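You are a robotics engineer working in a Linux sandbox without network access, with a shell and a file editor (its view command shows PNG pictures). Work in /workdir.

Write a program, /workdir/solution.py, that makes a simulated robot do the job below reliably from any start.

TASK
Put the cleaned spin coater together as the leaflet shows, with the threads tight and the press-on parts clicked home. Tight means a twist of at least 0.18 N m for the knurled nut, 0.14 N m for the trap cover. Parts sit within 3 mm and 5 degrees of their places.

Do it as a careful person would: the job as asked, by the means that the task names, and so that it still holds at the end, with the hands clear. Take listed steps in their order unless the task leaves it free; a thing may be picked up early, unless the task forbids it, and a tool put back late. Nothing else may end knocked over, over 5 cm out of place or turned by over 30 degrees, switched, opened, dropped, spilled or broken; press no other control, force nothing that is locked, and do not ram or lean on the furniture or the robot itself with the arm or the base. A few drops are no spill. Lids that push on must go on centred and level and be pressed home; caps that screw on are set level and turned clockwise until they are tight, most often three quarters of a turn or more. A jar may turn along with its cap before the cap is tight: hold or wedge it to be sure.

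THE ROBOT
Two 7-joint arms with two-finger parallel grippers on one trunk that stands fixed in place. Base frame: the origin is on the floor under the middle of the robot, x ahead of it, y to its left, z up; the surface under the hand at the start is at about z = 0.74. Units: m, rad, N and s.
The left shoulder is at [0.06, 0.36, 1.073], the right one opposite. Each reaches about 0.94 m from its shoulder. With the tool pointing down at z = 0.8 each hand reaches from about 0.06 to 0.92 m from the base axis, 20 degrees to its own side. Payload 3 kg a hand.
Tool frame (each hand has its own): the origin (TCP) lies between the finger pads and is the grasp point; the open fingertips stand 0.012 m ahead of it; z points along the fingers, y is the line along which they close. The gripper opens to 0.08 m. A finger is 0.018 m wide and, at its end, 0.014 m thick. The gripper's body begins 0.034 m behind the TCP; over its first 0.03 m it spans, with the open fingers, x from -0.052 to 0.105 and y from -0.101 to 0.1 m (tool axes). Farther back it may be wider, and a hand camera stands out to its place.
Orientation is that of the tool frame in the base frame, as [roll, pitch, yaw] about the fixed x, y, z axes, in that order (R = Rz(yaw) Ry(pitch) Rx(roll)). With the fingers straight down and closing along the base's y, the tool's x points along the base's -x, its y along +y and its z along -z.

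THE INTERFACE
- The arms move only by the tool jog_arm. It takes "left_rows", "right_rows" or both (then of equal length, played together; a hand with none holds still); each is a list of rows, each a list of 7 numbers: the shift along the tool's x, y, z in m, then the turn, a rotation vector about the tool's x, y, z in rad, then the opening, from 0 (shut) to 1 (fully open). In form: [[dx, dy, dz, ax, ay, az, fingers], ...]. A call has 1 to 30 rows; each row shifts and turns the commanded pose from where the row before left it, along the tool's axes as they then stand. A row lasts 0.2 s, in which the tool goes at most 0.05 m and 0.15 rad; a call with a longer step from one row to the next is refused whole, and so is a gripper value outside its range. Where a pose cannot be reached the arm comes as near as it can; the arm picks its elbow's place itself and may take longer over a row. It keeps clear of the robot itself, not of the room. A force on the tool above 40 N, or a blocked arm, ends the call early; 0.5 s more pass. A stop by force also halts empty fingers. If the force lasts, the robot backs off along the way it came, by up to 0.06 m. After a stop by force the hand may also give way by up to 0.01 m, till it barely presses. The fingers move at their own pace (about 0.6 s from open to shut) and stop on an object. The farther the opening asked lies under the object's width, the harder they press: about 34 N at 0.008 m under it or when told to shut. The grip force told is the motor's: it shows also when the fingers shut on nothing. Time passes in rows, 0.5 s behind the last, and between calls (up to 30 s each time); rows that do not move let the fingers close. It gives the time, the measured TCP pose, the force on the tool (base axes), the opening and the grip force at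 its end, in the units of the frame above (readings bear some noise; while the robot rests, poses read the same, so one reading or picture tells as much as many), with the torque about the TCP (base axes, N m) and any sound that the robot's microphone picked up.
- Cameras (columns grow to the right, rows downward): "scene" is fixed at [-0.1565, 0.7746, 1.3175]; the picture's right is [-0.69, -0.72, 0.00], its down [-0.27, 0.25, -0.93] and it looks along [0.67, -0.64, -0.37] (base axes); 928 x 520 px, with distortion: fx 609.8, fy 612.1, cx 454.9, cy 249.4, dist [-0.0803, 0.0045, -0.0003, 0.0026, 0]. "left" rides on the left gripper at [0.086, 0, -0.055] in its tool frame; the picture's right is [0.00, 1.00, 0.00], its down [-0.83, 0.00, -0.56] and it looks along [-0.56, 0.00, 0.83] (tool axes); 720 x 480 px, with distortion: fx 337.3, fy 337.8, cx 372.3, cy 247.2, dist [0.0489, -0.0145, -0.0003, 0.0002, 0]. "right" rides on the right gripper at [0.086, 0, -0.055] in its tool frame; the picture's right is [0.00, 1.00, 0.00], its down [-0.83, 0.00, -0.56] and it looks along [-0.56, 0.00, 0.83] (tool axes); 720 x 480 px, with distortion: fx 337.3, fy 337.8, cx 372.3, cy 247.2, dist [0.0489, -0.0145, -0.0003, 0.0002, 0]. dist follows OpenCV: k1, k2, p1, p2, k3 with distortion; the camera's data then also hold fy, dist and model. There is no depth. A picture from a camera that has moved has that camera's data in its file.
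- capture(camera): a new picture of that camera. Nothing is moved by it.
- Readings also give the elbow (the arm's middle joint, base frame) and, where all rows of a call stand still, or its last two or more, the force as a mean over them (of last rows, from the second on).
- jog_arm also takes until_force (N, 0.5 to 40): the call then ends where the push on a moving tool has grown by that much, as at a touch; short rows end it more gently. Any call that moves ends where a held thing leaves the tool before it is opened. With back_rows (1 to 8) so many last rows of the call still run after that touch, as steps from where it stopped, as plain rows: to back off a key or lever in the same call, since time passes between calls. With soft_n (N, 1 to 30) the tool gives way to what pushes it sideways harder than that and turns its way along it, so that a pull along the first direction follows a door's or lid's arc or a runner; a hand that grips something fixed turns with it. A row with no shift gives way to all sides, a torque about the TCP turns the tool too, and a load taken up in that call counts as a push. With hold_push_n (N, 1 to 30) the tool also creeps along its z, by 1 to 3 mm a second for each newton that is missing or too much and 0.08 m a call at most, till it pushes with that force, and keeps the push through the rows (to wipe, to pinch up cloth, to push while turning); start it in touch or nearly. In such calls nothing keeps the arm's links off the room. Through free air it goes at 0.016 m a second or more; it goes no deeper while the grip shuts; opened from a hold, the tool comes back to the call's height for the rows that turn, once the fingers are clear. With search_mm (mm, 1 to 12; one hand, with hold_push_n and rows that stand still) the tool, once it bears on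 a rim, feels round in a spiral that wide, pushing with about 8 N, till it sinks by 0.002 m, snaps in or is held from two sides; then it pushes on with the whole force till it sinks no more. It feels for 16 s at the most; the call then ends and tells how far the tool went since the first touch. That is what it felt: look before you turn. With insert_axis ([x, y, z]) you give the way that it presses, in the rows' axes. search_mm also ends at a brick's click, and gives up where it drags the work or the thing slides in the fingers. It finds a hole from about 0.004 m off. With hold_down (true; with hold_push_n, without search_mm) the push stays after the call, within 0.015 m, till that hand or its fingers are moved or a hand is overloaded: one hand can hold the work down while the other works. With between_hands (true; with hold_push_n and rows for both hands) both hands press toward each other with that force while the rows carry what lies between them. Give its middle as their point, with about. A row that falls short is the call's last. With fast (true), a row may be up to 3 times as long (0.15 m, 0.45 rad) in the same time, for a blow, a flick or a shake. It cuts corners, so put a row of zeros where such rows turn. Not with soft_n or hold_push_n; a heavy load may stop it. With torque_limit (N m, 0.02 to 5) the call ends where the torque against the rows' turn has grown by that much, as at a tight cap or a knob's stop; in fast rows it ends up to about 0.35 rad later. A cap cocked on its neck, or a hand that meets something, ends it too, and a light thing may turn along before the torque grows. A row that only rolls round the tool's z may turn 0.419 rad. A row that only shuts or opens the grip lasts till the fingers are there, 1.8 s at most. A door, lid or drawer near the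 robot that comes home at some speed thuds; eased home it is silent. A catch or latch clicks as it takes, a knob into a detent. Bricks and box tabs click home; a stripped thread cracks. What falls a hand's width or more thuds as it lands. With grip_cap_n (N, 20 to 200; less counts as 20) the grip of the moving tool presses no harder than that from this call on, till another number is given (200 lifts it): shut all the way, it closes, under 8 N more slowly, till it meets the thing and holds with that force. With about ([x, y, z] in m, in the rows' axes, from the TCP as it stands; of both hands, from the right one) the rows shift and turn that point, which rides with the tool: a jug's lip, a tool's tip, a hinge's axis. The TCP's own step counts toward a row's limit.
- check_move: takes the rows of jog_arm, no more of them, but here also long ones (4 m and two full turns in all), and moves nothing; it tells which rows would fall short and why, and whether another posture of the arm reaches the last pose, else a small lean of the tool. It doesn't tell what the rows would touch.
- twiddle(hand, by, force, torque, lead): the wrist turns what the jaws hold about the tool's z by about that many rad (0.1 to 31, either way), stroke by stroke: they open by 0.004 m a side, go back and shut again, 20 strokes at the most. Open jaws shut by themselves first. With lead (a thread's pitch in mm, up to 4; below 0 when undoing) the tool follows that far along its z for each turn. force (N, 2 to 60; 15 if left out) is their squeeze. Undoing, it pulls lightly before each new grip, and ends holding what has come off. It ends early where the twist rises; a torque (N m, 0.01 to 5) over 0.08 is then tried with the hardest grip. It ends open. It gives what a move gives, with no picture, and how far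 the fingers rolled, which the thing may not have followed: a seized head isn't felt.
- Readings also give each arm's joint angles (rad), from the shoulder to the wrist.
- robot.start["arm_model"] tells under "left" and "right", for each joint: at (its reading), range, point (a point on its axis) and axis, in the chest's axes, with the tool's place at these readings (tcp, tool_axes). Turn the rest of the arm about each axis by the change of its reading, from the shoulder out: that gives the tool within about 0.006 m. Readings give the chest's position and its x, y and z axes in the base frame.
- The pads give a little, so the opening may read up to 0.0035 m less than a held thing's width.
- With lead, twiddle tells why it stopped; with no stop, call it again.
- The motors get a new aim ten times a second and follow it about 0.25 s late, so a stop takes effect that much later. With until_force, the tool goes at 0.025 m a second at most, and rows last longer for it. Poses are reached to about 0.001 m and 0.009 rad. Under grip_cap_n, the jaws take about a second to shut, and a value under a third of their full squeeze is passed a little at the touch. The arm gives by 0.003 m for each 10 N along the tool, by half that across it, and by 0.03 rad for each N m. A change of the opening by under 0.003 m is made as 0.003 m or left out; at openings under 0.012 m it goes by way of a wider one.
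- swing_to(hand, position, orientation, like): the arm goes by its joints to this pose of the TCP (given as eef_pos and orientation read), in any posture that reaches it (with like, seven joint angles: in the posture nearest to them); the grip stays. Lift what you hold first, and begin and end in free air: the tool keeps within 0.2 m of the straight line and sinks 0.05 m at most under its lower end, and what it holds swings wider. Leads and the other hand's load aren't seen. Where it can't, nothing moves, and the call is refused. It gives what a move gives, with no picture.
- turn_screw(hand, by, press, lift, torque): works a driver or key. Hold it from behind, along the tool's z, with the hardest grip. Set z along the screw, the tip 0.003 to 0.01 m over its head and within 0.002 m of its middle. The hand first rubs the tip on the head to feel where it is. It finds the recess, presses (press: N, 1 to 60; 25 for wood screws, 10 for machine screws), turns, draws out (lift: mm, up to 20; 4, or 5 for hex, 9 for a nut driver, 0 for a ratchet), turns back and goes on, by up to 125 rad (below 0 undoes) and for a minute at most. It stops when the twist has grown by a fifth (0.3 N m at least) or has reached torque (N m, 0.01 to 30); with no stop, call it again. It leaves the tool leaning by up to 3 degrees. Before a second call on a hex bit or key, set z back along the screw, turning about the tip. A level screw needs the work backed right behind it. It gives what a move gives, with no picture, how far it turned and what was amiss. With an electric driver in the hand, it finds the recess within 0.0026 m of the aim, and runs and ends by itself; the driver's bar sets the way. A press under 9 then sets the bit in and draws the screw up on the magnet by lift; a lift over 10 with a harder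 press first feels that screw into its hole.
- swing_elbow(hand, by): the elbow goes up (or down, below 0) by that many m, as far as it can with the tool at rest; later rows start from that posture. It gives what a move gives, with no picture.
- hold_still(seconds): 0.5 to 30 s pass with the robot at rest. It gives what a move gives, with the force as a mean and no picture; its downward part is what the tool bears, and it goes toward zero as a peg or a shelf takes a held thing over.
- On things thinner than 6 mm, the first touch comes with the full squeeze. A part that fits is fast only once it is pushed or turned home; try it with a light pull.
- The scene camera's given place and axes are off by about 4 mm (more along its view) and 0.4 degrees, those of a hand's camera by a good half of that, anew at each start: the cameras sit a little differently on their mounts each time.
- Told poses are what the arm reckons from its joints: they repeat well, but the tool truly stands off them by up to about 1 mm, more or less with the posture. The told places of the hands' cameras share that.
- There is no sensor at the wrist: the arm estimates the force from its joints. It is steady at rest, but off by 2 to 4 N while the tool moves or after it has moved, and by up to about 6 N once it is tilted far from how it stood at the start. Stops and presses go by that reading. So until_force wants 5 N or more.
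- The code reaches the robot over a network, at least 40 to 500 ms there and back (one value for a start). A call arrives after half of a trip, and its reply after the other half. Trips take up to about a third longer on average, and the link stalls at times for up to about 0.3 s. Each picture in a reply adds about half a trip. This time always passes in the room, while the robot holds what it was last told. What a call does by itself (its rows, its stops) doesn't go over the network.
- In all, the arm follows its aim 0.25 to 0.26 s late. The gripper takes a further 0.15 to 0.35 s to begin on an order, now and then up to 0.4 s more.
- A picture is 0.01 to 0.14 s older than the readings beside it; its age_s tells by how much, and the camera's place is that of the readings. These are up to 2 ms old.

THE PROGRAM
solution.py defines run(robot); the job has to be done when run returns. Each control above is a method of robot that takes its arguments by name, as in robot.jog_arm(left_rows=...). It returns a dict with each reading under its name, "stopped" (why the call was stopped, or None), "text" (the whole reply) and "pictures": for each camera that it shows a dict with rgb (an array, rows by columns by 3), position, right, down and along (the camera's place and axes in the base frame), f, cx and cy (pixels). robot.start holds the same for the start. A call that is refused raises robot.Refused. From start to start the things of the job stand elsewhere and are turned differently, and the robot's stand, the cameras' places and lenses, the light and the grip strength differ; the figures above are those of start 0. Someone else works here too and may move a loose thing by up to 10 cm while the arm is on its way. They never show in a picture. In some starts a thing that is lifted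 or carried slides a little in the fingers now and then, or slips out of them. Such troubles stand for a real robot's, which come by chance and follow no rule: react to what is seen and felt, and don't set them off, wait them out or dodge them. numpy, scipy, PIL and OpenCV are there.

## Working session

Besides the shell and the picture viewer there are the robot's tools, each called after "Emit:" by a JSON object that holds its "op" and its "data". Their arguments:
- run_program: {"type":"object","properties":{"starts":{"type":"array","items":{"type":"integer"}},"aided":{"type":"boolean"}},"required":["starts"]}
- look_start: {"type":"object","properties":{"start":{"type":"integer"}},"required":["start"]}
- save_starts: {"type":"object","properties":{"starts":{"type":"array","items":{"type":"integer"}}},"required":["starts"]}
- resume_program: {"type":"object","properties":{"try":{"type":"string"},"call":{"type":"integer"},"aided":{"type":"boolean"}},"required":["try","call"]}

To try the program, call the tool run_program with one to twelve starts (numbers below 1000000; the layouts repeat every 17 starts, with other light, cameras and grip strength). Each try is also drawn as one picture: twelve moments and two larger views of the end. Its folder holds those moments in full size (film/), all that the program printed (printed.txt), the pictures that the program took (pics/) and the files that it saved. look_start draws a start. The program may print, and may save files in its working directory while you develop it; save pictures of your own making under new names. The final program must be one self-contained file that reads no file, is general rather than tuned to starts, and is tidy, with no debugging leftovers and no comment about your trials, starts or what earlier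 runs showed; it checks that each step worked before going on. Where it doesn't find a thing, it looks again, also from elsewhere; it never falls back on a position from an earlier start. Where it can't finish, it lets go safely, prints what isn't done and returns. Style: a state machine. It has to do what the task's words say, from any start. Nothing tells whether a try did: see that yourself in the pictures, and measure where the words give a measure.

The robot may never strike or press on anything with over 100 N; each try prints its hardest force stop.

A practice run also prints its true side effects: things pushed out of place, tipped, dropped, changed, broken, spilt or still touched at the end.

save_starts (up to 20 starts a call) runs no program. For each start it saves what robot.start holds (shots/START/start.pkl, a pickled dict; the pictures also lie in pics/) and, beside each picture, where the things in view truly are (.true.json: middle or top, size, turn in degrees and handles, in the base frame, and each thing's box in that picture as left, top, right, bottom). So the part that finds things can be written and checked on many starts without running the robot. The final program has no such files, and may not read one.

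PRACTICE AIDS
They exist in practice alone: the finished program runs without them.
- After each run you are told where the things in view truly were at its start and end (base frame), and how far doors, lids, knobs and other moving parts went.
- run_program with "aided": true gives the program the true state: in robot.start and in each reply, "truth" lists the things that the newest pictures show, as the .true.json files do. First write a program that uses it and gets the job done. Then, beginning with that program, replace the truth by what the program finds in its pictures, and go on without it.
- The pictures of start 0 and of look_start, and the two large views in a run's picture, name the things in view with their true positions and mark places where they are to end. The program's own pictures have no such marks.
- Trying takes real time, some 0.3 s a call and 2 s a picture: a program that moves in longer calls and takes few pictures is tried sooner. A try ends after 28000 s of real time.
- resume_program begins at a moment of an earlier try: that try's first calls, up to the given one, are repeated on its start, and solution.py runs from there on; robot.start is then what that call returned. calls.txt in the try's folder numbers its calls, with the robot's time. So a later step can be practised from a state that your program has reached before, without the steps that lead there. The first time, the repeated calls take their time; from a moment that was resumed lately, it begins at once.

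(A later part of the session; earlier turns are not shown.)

```bash
cd /workdir && ls && wc -l src/*.py
```

```text
build.sh
devsrc
mk.sh
mkdev.sh
pics
runs
shots
solution.py
src
src_ctx8
src_ctx9
start0
tmp
    78 src/a_geometry.py
   166 src/b_solids.py
   144 src/c_catalogue.py
   272 src/d_arm.py
   251 src/e_vision.py
   308 src/f_finder.py
   607 src/g_planner.py
   543 src/h_job.py
  2369 total
```

```bash
cd /workdir && cat src/g_planner.py
```

```text
# --------------------------------------------------------------------------------------
# What is known of the table, and how to move among it
# --------------------------------------------------------------------------------------

AMPLE, COMFORTABLE, TIGHT, SCANT = 7 * MM, 4.5 * MM, 3 * MM, 1.5 * MM
HIGH = 1.08
STANDOFF = 0.065
OVER_MOUTH = 0.055
FOREARM = 0.068
EASY_REACH = 0.76
LEANS = (0, 8, -8, 15, -15, 25, -25, 35, 45)
SPINS = [upright(0, 0, 0, angle) for angle in np.radians(np.arange(0, 360, 10))]
PARKED_HAND = [Block((-110, -110, -12), (110, 110, 400))]
SHOULDER = [Block((-110, -110, -330), (110, 110, 400))]

# Ways to slide the base, in its frame: where the fingers set out, their heading and their opening.
# They push its walls, or pull it by the spindle's housing.
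WALL_SHOVES = [((-175, 0, 50), 0, 80), ((175, 0, 50), 180, 80), ((0, -125, 50), 90, 80), ((0, 125, 50), -90, 80)]
SPINDLE_PULL = ((-45, 0, 79), 180, 46)


def park_pose(side):
    return frame((0.34, side * 0.58, HIGH), DOWN)


@dataclass
class Target:
    """Where a part is to be put: at any of some poses, straight down from `depth` above them."""

    poses: list
    depth: float = 0.0
    final: bool = False


@dataclass
class Bench:
    """Where everything stands. The poses of mounted parts are kept in the base's frame."""

    base: Body = None
    surroundings: list = field(default_factory=list)
    loose: dict = field(default_factory=dict)
    mounted: dict = field(default_factory=dict)

    def on_base(self, name):
        return Body(PARTS[name].solids, self.base.pose @ self.mounted[name])

    def assembly(self, but=None):
        return [self.base, *(self.on_base(name) for name in self.mounted if name != but)]

    def scattered(self, but=None):
        return [*self.surroundings, *(body for name, body in self.loose.items() if name != but)]

    def obstacles(self, but=None):
        return self.assembly(but) + self.scattered(but)

    def over_deck(self, places):
        local = (places[..., :2] - self.base.pose[:2, 3]) @ self.base.pose[:2, :2]
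        return (np.abs(local) < HOUSING[0].half[:2]).all(-1)

    def goal(self, part):
        """The part's pose when it is home."""
        if part.host not in self.mounted:
            return self.base.pose @ part.home
        host = self.on_base(part.host).pose @ inverse(PARTS[part.host].home) @ part.home
        return upright(*host[:2, 3], (self.base.pose @ part.home)[2, 3], heading(self.base.pose))

    def target(self, part):
        return Target([self.goal(part) @ spin for spin in spins_of(part)], (part.mouth - part.seat) * MM, True)


@dataclass
class Way:
    """A few tool poses to pass, the first being the one that matters, and the room left there."""

    merit: float
    room: float
    poses: np.ndarray
    posture: np.ndarray


@dataclass
class Plan:
    """How to move a part. Without a target, it is handed over to the other arm."""

    merit: float
    arm: Arm
    pick: Way
    width: float
    target: Target = None


@dataclass
class Shove:
    """How to slide the base. The fingers set out `gap` short of it, or without a gap they grip it."""

    arm: Arm
    way: Way
    opening: float
    gap: float
    shift: np.ndarray


def roomy(plan, room):
    return plan is not None and plan.pick.room > room


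def spins_of(part):
    """The turns about its axis that leave the part as it is."""
    return SPINS[:1] if part.offsets else SPINS


def tip_drop(lean):
    """How many mm lower the fingertips' corner comes when the tool leans by so many degrees."""
    return 12 * np.cos(np.radians(lean)) + 9 * abs(np.sin(np.radians(lean))) - 12


def upright_holds(part):
    """Ways to hold the part from its top, easiest first: a cost, the tool in its frame, the width."""
    grips = [(rank + order / 2, (x, 0, grip + tip_drop(lean)), lean, yaw, 0, part.width)
             for rank, grip in enumerate(part.grips) for order, x in enumerate(part.offsets or (0,))
             for yaw in (0, np.pi)[:1 + bool(part.offsets)] for lean in LEANS]
    if part.wall:
        radius, grip, thickness = part.wall
        grips += [(3 * bool(part.grips), (0, 0, grip + tip_drop(lean)), lean, 0, side * radius, thickness)
                  for side in (-1, 1) for lean in LEANS]
    holds = [((rank + abs(lean) / 10) * MM,
              frame(np.array(point) * MM, tool_axes(yaw, np.radians(lean))) @ frame((0, aside * MM, 0)),
              width * MM) for rank, point, lean, yaw, aside, width in grips]
    return sorted(holds, key=lambda hold: hold[0])


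def skirt_holds(part):
    """The same from the foot's side, for a wide part that has turned over."""
    if not part.skirt:
        return []
    radius, grip, thickness = part.skirt
    return [(abs(lean) / 10 * MM, frame((0, side * radius * MM, (grip - tip_drop(lean)) * MM),
                                        turn((0, np.radians(lean), 0))), thickness * MM)
            for lean in LEANS[:-2] for side in (-1, 1)]


def toppled_holds(part, pose, floor, strict):
    """The same for a small part on its side or upside down; if strict, those fit to put it in with."""
    tilt, holds = angle_between(pose[:3, 2], UP), [] if strict else endwise_holds(part, pose)
    heights = np.array(part.grips) * MM if strict else np.arange(-6 * MM, part.height + 7 * MM, 3.5 * MM)
    sides, rolls = ((1, -1), (0,) if strict else (0, -0.17, 0.17)) if lies(pose) else ((1,), (0,))
    for (rank, height), side, lean, roll in itertools.product(enumerate(heights), sides, LEANS, rolls):
        tool = frame(height * UP, tool_axes(roll + np.pi * (side < 0), side * tilt + np.radians(lean)))
        sunk = floor + SCANT - carry(pose @ tool, finger_points(2 * part.radius + SLACK))[:, 2].min()
        tool = back(tool, max(sunk, 0) / np.cos(np.radians(lean)))
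        width, length = pinch(part, tool)
        if length > 4.5 * MM and NARROWEST < width < FULL_OPENING - SLACK:
            cost = rank * strict + (side > 0) + abs(lean) / 10 + 3 * bool(roll) + max(12 - length / MM, 0) / 2
            holds.append((cost * MM, tool, width))
    return sorted(holds, key=lambda hold: hold[0])


def endwise_holds(part, pose):
    """Ways to pinch a lying part from end to end, for when there is no room at its sides."""
    skin, along = Body(part.solids, pose).skin, unit(pose[:3, 2] * (1, 1, 0))
    middle = (skin.min(0) + skin.max(0)) / 2
    reach = (skin - middle) @ along
    if abs(pose[2, 2]) > 0.5 or np.ptp(reach) > FULL_OPENING - SLACK:
        return []
    middle += (reach.min() + reach.max()) / 2 * along
    return [((5 + abs(lean) / 10) * MM,
             inverse(pose) @ frame(middle, tool_axes(np.arctan2(along[1], along[0]) + yaw, np.radians(lean))),
             np.ptp(reach)) for yaw in (-np.pi / 2, np.pi / 2) for lean in LEANS]


def pinch(part, tool):
    """The part's width between the pads of a tool in its frame, and along what length they touch it."""
    across, _, along = carry(tool, PAD).T
    heights, index = np.unique(np.round(along / (0.5 * MM)) * 0.5 * MM, return_inverse=True)
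    halves = np.sqrt(np.maximum(part.radii(heights)[index] ** 2 - across ** 2, 0))
    touched = along[(halves > halves.max() - 0.3 * MM) & (np.abs(across) < MM)]
    return 2 * halves.max(), np.ptp(touched) if touched.size else 0.0


def spread(poses, points):
    """The points as carried by each of the poses."""
    return np.vstack([carry(pose, points) for pose in poses])


def drawn_out(tool, opening):
    """The points that the open hand passes on its way to the tool's pose, or from it."""
    return spread([back(tool, distance) for distance in (0, 0.012, 0.025, 0.045)], hand_points(opening))


def hand_room(hand, lowest, passed, bodies):
    """The room round the hand at its lowest pose, above that, and at other poses that it passes."""
    room = clearance(carry(lowest, hand), bodies, AMPLE)
    if room > SCANT:
        rising = [shifted(lowest, height * MM * UP) for height in (6, 20, 40, 60)]
        room = clearance(spread([*rising, *passed], hand), bodies, AMPLE)
    if room > SCANT:
        above = [shifted(pose, height * UP) for pose in passed[-2:] for height in (0.04, 0.09, 0.15)]
        room = clearance(spread(above, hand[::3]), bodies, room) if above else room
    return room


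def forearm_room(arm, joints, bodies):
    """The room round the forearm and the wrist in each of some postures."""
    _, _, pivots, axes = arm.linkage.forward(np.atleast_2d(joints))
    points = [*np.linspace(pivots[:, 3], pivots[:, 5], 14), pivots[:, 6],
              *(pivots[:, 5] + side * 0.055 * axes[:, 5] for side in (-1, 1))]
    return clearance(np.vstack(points), bodies, FOREARM + 0.03) - FOREARM


def strains(arm, ways):
    """The postures along each of some ways, and what they cost: without end if they are out of reach."""
    first, reached = arm.postures(ways[:, 0])
    joints = [first]
    for poses in ways.transpose(1, 0, 2, 3)[1:]:
        joints.append(joints[-1].copy())
        if reached.any():
            joints[-1][reached], still = arm.postures(poses[reached], joints[-1][reached])
            reached[reached] = still
    joints = np.stack(joints, 1)
    ease = np.minimum(joints - arm.linkage.low, arm.linkage.high - joints).min((1, 2))
    costs = (np.clip(1 - ease / 0.2, 0, 1) + 0.2 * np.abs(first[:, 6] + 0.4) + np.abs(first[:, 4])) * MM
    return joints, np.where(reached, costs, np.inf)


def best_way(arm, ways, room_of, bodies):
    """Of some ways the one that is in easy reach all along and leaves most room."""
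    ways, best = np.array(ways), None
    joints, costs = strains(arm, ways)
    for index in np.argsort(costs)[:np.isfinite(costs).sum()]:
        if best and best.merit >= AMPLE - costs[index]:
            break
        room = min(forearm_room(arm, joints[index], bodies), AMPLE)
        room = min(room, room_of(ways[index])) if room > SCANT else room
        if room > SCANT and (not best or room - costs[index] > best.merit):
            best = Way(room - costs[index], room, ways[index], joints[index, -1])
    return best


def lifted(arm, pose, posture, height):
    """The pose raised to that height and drawn in as far as that takes; its posture; whether it is in reach."""
    inward = unit((arm.linkage.pivots[0] - pose[:3, 3]) * (1, 1, 0))
    poses = [shifted(pose, max(height - pose[2, 3], 0) * (UP + slant * inward)) for slant in (0, 0.3, 0.6, 1)]
    joints, reached = arm.postures(poses, [posture] * len(poses))
    return poses[reached.argmax()], joints[reached.argmax()], reached.any()


class Planner:
    """Chooses hands, grasps and ways."""

    def __init__(self, bench, arms):
        self.bench, self.arms = bench, arms

    def supposing(self, **changes):
        return Planner(replace(self.bench, **changes), self.arms)

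    def other(self, arm):
        return self.arms[arm is self.arms[0]]

    def around(self, arm, but=None, hand=None):
        """What this arm has to keep clear of; the other hand is parked unless it is given."""
        other = self.other(arm)
        return [*self.bench.obstacles(but), Body(SHOULDER, frame(other.linkage.pivots[0])),
                hand or Body(PARKED_HAND, frame(park_pose(other.side)[:3, 3]))]

    # ---- Taking and putting

    @staticmethod
    def grasps(part, body, strict=False):
        """For each way to hold the body: its cost, the tool poses that take it so, the hold, the width."""
        pose, floor = squared(body), TABLE + DECK * MM * (body.ground[2] > TABLE + 0.05)
        if stands(pose) or part.wide:
            holds, spins = upright_holds(part) + skirt_holds(part) * (not strict), spins_of(part)
        else:
            holds, spins = toppled_holds(part, pose, floor, strict), SPINS[:1] if lies(pose) else SPINS
        for cost, tool, width in holds:
            turned = [pose @ spin for spin in spins if (pose @ spin @ tool)[2, 2] < -0.3]
            lows = [carry(each @ tool, finger_points(width + SLACK))[:, 2].min() for each in turned]
            if not turned:
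                continue
            sunk = max(floor + SCANT - max(lows), 0)
            tool = back(tool, sunk / -(turned[0] @ tool)[2, 2])
            tools = [each @ tool for each, low in zip(turned, lows)
                     if low + sunk > floor and carry(each @ tool, PALM)[:, 2].min() > floor + TIGHT]
            if tools and clearance(drawn_out(tools[0], width + SLACK), [body]) > SCANT:
                yield cost, tools, inverse(tool), width

    def picking(self, arm, part, tools, width):
        """The best of some tool poses to take the part with.

        The way's poses: at the grasp, lifted, and standing off.
        """
        bodies, hand = self.around(arm, part.name), hand_points(width + SLACK)

        def room_of(way):
            return hand_room(hand, way[0], [back(way[0], 0.02), back(way[0], 0.04), *way[1:]], bodies)

        ways = [(tool, shifted(tool, 0.06 * UP), back(tool, STANDOFF)) for tool in tools]
        return best_way(arm, ways, room_of, bodies)

    def placing(self, arm, part, hold, width, target):
        """The best way to bring the part, which lies at `hold` in the tool, to the target.

        The way's poses: home, over the target, drawn back from home, and with the target in view.
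        """
        bodies, hand = self.around(arm, part.name), hand_points(width + RELEASE)
        load = Body(part.solids, hold).skin

        def room_of(way):
            home, over, away, view = way
            between = shifted(over, (view - over)[:3, 3] / 2)
            room = hand_room(hand, home, [back(home, 0.02), over, between, away, view], bodies)
            if room > SCANT:
                room = min(room, clearance(spread([over, between, view], load), bodies) - 5 * MM)
            return min(room, carry(home, PALM)[:, 2].min() - TABLE)

        ways = []
        for pose in target.poses:
            home = pose @ inverse(hold)
            over = shifted(home, (target.depth + OVER_MOUTH) * UP)
            if home[2, 2] > -0.6:
                aside = (0, 0.06 * arm.side * np.sign(home[2, 0]), -0.1)
            else:
                aside = (-min(np.abs(load[:, 0]).max(), 0.06), 0.035 * bool(part.offsets), 0)
            ways.append((home, over, back(home, 0.045), over @ frame(aside) if target.final else over))
        return best_way(arm, ways, room_of, bodies) if home[2, :3] @ GAZE < -0.25 else None

    def transfer(self, part, target, active):
        """The best hand and grasp to bring the part to the target."""
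        best = None
        for cost, tools, hold, width in self.grasps(part, self.bench.loose[part.name], target.final):
            if best and best.merit >= AMPLE - cost - 1.5 * MM:
                break
            for arm in self.arms:
                pick = self.picking(arm, part, tools, width)
                place = pick and self.placing(arm, part, hold, width, target)
                if place:
                    merit = pick.merit + place.merit - AMPLE - cost - 0.5 * MM * (arm is not active)
< truncated lines 340-364 >
...         yield Target([frame((*spot, TABLE)) @ spin @ stance for spin in SPINS])

    def fetching(self, part, active):
        """How to bring the part home: with one hand, or else, if it has toppled, through both."""
        return self.transfer(part, self.bench.target(part), active) or self.handing(part)

    def relay(self, part, active):
        """A transfer of the part to a spot on the table from which it can be brought home."""
        body = self.bench.loose[part.name]
        for target in self.free_spots(part, body.pose):
            there = self.supposing(loose=self.bench.loose | {part.name: Body(part.solids, target.poses[0])})
            if (first := self.transfer(part, target, active)) and there.fetching(part, active):
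                return first
        return None

    def moving(self, part, active):
        """The part's next move on its way home: a direct one, unless a detour leaves more room."""
        direct = self.fetching(part, active)
        detour = None if roomy(direct, TIGHT) else self.relay(part, active)
        return detour if roomy(detour, TIGHT) else direct or detour

    def setting_down(self, arm, part, hold, width):
        """A target on the table for the part in hand: upright, or else as it lay."""
        return next((target for pose in (np.eye(4), squared(self.bench.loose[part.name]))
                     for target in self.free_spots(part, pose) if self.placing(arm, part, hold, width, target)), None)

    def clearing(self, part, active):
        """A neighbour that hems the part in, and a transfer that takes it out of the way."""
        loose = self.bench.loose
        gaps = {name: clearance(body.skin, [loose[part.name]], 0.12) for name, body in loose.items()}
        for name in sorted(gaps.keys() - {part.name}, key=gaps.get)[:3]:
            without = self.supposing(loose={key: body for key, body in loose.items() if key != name})
            if gaps[name] < 0.12 and without.can_move(part, TIGHT):
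                for target in self.free_spots(PARTS[name], loose[name].pose):
                    if plan := self.transfer(PARTS[name], target, active):
                        return PARTS[name], plan
        return None

    # ---- Handing a toppled part over, so that the other hand has it by its top

    def handing(self, part):
        """A grasp of a toppled part from which the other hand can take it."""
        body, homes = self.bench.loose[part.name], {}
        for room in () if stands(body.pose) else (COMFORTABLE, SCANT):
            for _, tools, hold, width in self.grasps(part, body):
                for arm in self.arms if next(self.takeovers(part, hold, width), None) else ():
                    pick = self.picking(arm, part, tools, width)
                    if pick and pick.room > room and self.meeting(arm, part, hold, width, homes):
                        return Plan(0, arm, pick, width)
        return None

    @staticmethod
    def takeovers(part, hold, width, room=TIGHT):
        """The upright holds, by number, that a second hand can get, and its pose in the first one's frame."""
        aligned = hold @ upright(0, 0, 0, heading(inverse(hold) @ SPINS[9]) - np.pi / 2)
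        giver, leaving = hand_body(np.eye(4), width), drawn_out(np.eye(4), width + RELEASE)
        for number, (_, tool, its_width) in enumerate(upright_holds(part)):
            taker, coming = hand_body(np.eye(4), its_width), drawn_out(np.eye(4), its_width + SLACK)
            for spin in SPINS[9::18] + SPINS[::18]:
                pose = aligned @ spin @ tool
                if (clearance(carry(pose, coming), [giver], room) >= room
                        and clearance(leaving, [taker.moved(pose)], room) >= room):
                    yield number, pose

    def meeting(self, giver, part, hold, width, homes, room=TIGHT):
        """The giver's way to a handover, and the other arm's plan from there on.

        `homes` keeps the target that each arm can reach with each upright hold.
        """
        taker, holds, offers = self.other(giver), upright_holds(part), []
        for number, pose in self.takeovers(part, hold, width, room):
            _, tool, its_width = holds[number]
            if (taker, number) not in homes:
                targets = itertools.chain([self.bench.target(part)], self.free_spots(part, np.eye(4)))
                homes[taker, number] = next((target for target in targets if self.placing(
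                    taker, part, inverse(tool), its_width, target)), None)
            if target := homes[taker, number]:
                offers.append((pose, its_width, target))
        for pose, its_width, target in sorted(offers, key=lambda offer: not offer[2].final)[:6]:
            if ways := self.meeting_place(giver, part, hold, pose):
                return ways[0], Plan(0, taker, ways[1], its_width, target)
        return None

    def meeting_place(self, giver, part, hold, relative):
        """Ways for both arms to where, in free air, the second tool stands at `relative` to the first."""
        arms, hand, load = (giver, self.other(giver)), hand_points(FULL_OPENING), Body(part.solids, hold)
        bodies = self.bench.obstacles(part.name)
        attitudes = [frame(rotation=turn(swerve * UP) @ turn((-giver.side * slant, 0, 0)) @ DOWN) @ spin
                     for swerve in (-0.4, 0, 0.4) for slant in np.radians((30, 50, 70, 90)) for spin in SPINS[::2]]
        attitudes = [pose for pose in attitudes
                     if (second := (pose @ relative)[:3, 2])[2] < 0.2 and giver.side * second[1] > 0.3]
        for z, y, x in itertools.product((0.93, 1.02, 1.12, 1.2), (0, -0.15, 0.15), (0.45, 0.55)):
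            if not attitudes or clearance(np.array([(x, y, z)]), bodies, 0.13) < 0.13:
                continue
            tools = [shifted(pose, (x, y, z)) for pose in attitudes]
            ways = [np.array([(tool @ pose, back(tool @ pose, 0.09)) for tool in tools])
                    for pose in (np.eye(4), relative)]
            joints, costs = zip(*map(strains, arms, ways))
            for index in np.argsort(sum(costs))[:min(np.isfinite(sum(costs)).sum(), 12)]:
                points = np.vstack([load.moved(tools[index]).skin, *(spread(way[index], hand) for way in ways)])
                room = min(clearance(points, bodies), points[:, 2].min() - TABLE,
                           *(forearm_room(arm, postures[index], bodies) for arm, postures in zip(arms, joints)))
                if room > 0.02:
                    return [Way(0, room, way[index], postures[index, -1]) for way, postures in zip(ways, joints)]
        return None

    # ---- Pushing the base

    def overreach(self, parts):
        """How far beyond easy reach the farthest of these parts' places lies."""
        places = np.array([self.bench.goal(part)[:2, 3] for part in parts])
        distances = [np.linalg.norm(places - arm.linkage.pivots[0, :2], axis=1) for arm in self.arms]
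        return max(np.min(distances, axis=0).max() - EASY_REACH, 0.0)

    def slides(self, distances):
        """The free shifts of the base by these distances, shortest first, each with how to push and the outcome."""
        base, slides = self.bench.base, []
        for shove in WALL_SHOVES + [SPINDLE_PULL] * (not self.bench.mounted):
            direction = (base.pose @ upright(0, 0, 0, np.radians(shove[1])))[:3, 0]
            for distance in distances:
                moved = base.moved(frame(distance * direction))
                crowd = np.vstack([body.skin for body in self.bench.scattered()] + [UP])
                if clearance(crowd, [moved]) < 0.012 or moved.skin[:, 0].min() < 0.28:
                    break
                slides.append((distance * direction, shove, self.supposing(base=moved)))
        return sorted(slides, key=lambda slide: np.linalg.norm(slide[0]))

    def shoving(self, shift, shove):
        """The best way to push the base by `shift`.

        The way's poses: at the outset, at the end, drawn back from there, and standing off.
        """
        (start, course, opening), base, tools, offers = shove, self.bench.base, [], []
        hand, fingers, gap = hand_points(opening * MM), finger_points(opening * MM), 6 * MM * (shove in WALL_SHOVES)
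        for yaw, lean, aside in itertools.product((0, 180), LEANS, (0, -0.3, 0.3) if gap else (0,)):
            tool = base.pose @ frame((start + tip_drop(lean) * UP) * MM,
                                     tool_axes(np.radians(course + yaw), np.radians(lean)))
            tool = tool @ frame((0, aside * opening * MM, 0))
            for _ in range(4 if gap else 0):
                low = carry(tool, fingers[fingers[:, 2] > -0.015])
                tool = shifted(tool, (clearance(low, [Body(HOUSING, base.pose)]) - gap) * unit(shift))
            if clearance(drawn_out(tool, opening * MM), self.bench.assembly()) > TIGHT:
                tools.append((abs(lean) + 30 * abs(aside), tool))
        for cost, tool in tools:
            end = shifted(tool, shift)
            poses = np.array([tool, end, back(end, STANDOFF), back(tool, STANDOFF)])
            passed = spread([*poses, *(shifted(tool, share * shift) for share in (0.25, 0.5, 0.75))], hand)
            for arm in self.arms:
                (joints,), (strain,) = strains(arm, poses[None])
                after = self.supposing(base=base.moved(frame(shift)))
                room = min(clearance(passed, self.bench.scattered()),
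                           forearm_room(arm, joints[[0, 3]], self.around(arm)),
                           forearm_room(arm, joints[[1, 2]], after.around(arm)))
                if np.isfinite(strain) and room > COMFORTABLE:
                    way = Way(-strain - cost * MM / 10, room, poses, joints[-1])
                    offers.append(Shove(arm, way, opening * MM, gap, shift))
        return max(offers, key=lambda offer: offer.way.merit, default=None)

    def drawing_near(self, parts):
        """A push that brings the places of these parts nearer, if they are too far off."""
        now = self.overreach(parts)
        slides = self.slides(np.arange(0.02, 0.21, 0.02)) if now else []
        for shift, shove, after in sorted(slides, key=lambda slide: slide[2].overreach(parts)):
            if after.overreach(parts) <= max(now - 0.02, 0) and (way := self.shoving(shift, shove)):
                return way
        return None

    def making_room(self, part, parts):
        """A push that frees a part which the base hems in."""
        for shift, shove, after in self.slides((0.04, 0.07, 0.1, 0.14)):
            if after.overreach(parts) <= self.overreach(parts) and after.can_move(part, COMFORTABLE):
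                if way := self.shoving(shift, shove):
                    return way
        return None

    # ---- Looking, turning and travelling

    def lookouts(self, arm, point):
        """Poses and postures at the point, or as near as the arm gets, that look down all round."""
        shoulder = arm.linkage.pivots[0, :2]
        way = point[:2] - shoulder
        spot = (*(shoulder + unit(way) * min(np.linalg.norm(way), 0.72)), point[2])
        poses = [frame(spot, tool_axes(np.arctan2(way[1], way[0]) + arm.side * roll))
                 for roll in (-2.7, -1.6, -0.5, 0.6, 1.6)]
        bodies, hand = self.around(arm), hand_points(FULL_OPENING)
        return [(pose, joints) for pose, joints, reached in zip(poses, *arm.postures(poses)) if reached
                and min(clearance(carry(pose, hand), bodies), forearm_room(arm, joints, bodies)) > 0.015]

    def viewpoints(self, spot, tallest):
        """An arm, and its lookouts as low over something that tall at the spot as it finds enough of them."""
        arms = sorted(self.arms, key=lambda arm: np.linalg.norm(spot - arm.linkage.pivots[0]))
        heights = np.maximum((0.1, 0.14, 0.2, 0.27, HIGH - spot[2]), tallest + 0.03)
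        for height, arm in itertools.product(heights, arms):
            if len(lookouts := self.lookouts(arm, spot + height * UP)) > 2:
                break
        return arm, lookouts

    def strokes(self, arm, part, goal):
        """The longest free turn of the upright tool round a threaded part: first pose, posture, angle."""
        bodies, hand = self.around(arm, part.name), hand_points(part.width * MM + SLACK)
        pace = np.radians(7.5)
        tool = goal @ frame(part.grips[0] * MM * UP, DOWN)
        (middle,), _ = arm.postures([tool])
        rolls = np.arange(arm.linkage.low[6] + 0.1, arm.linkage.high[6] - 0.1, pace)
        sense = np.sign(arm.linkage.axes[6] @ arm.linkage.tool[:3, 2])
        rolls = rolls[::int(sense)]
        tools = [tool @ upright(0, 0, 0, sense * (roll - middle[6])) for roll in rolls]
        joints, reached = arm.postures(tools, [(*middle[:6], roll) for roll in rolls])
        longest, run = [], []
        for index, pose in enumerate(tools):
            free = reached[index] and min(hand_room(hand, pose, [], bodies),
                                          forearm_room(arm, joints[index], bodies)) > 5 * MM
            run = run + [index] if free else []
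            longest = max(longest, run, key=len)
        return (tools[longest[0]], joints[longest[0]], pace * (len(longest) - 1)) if longest else None

    def travel(self, arm, goal, posture=None, load=np.zeros((0, 3)), but=None):
        """Raises the tool no more than it takes to clear everything, swings over, and comes down."""
        if posture is None:
            (posture,), _ = arm.postures([goal])
        other = self.other(arm)
        bodies = self.around(arm, but, hand_body(other.pose, other.opening)) if self.bench.base else []
        points, routes = np.vstack([hand_points(arm.opening)[::2], load]), []
        leaflet_known = any(body.solids is LEAFLET for body in self.bench.surroundings)
        lowest = min(arm.pose[2, 3], goal[2, 3]) if leaflet_known else HIGH
        for height in np.arange(lowest, HIGH + 0.19, 0.03):
            start, first, _ = lifted(arm, arm.pose, arm.told("joint angles"), height)
            end, last, reached = lifted(arm, goal, posture, height)
            joints = np.linspace(first, last, int(np.abs(last - first).max() / 0.05) + 2)
            slants = [np.linspace(low, high, 9)[1:] for low, high in ((arm.pose, start), (goal, end))
                      if np.linalg.norm((high - low)[:2, 3]) > MM]
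            swept = spread(itertools.chain(arm.linkage.poses(joints), *slants), points)
            room = min(clearance(swept, bodies), forearm_room(arm, joints, bodies), swept[:, 2].min() - TABLE)
            if reached:
                routes.append((room, start, end, last))
                if room > 0.025:
                    break
        room, start, end, last = max(routes, key=lambda route: route[0], default=(0, goal, goal, posture))
        if room < 5 * MM:
            raise Setback("there is no free way for the arm")
        if start[2, 3] > arm.pose[2, 3] + MM:
            arm.move(start)
        arm.swing(end, last)
        arm.move(goal, step=0.03)
```

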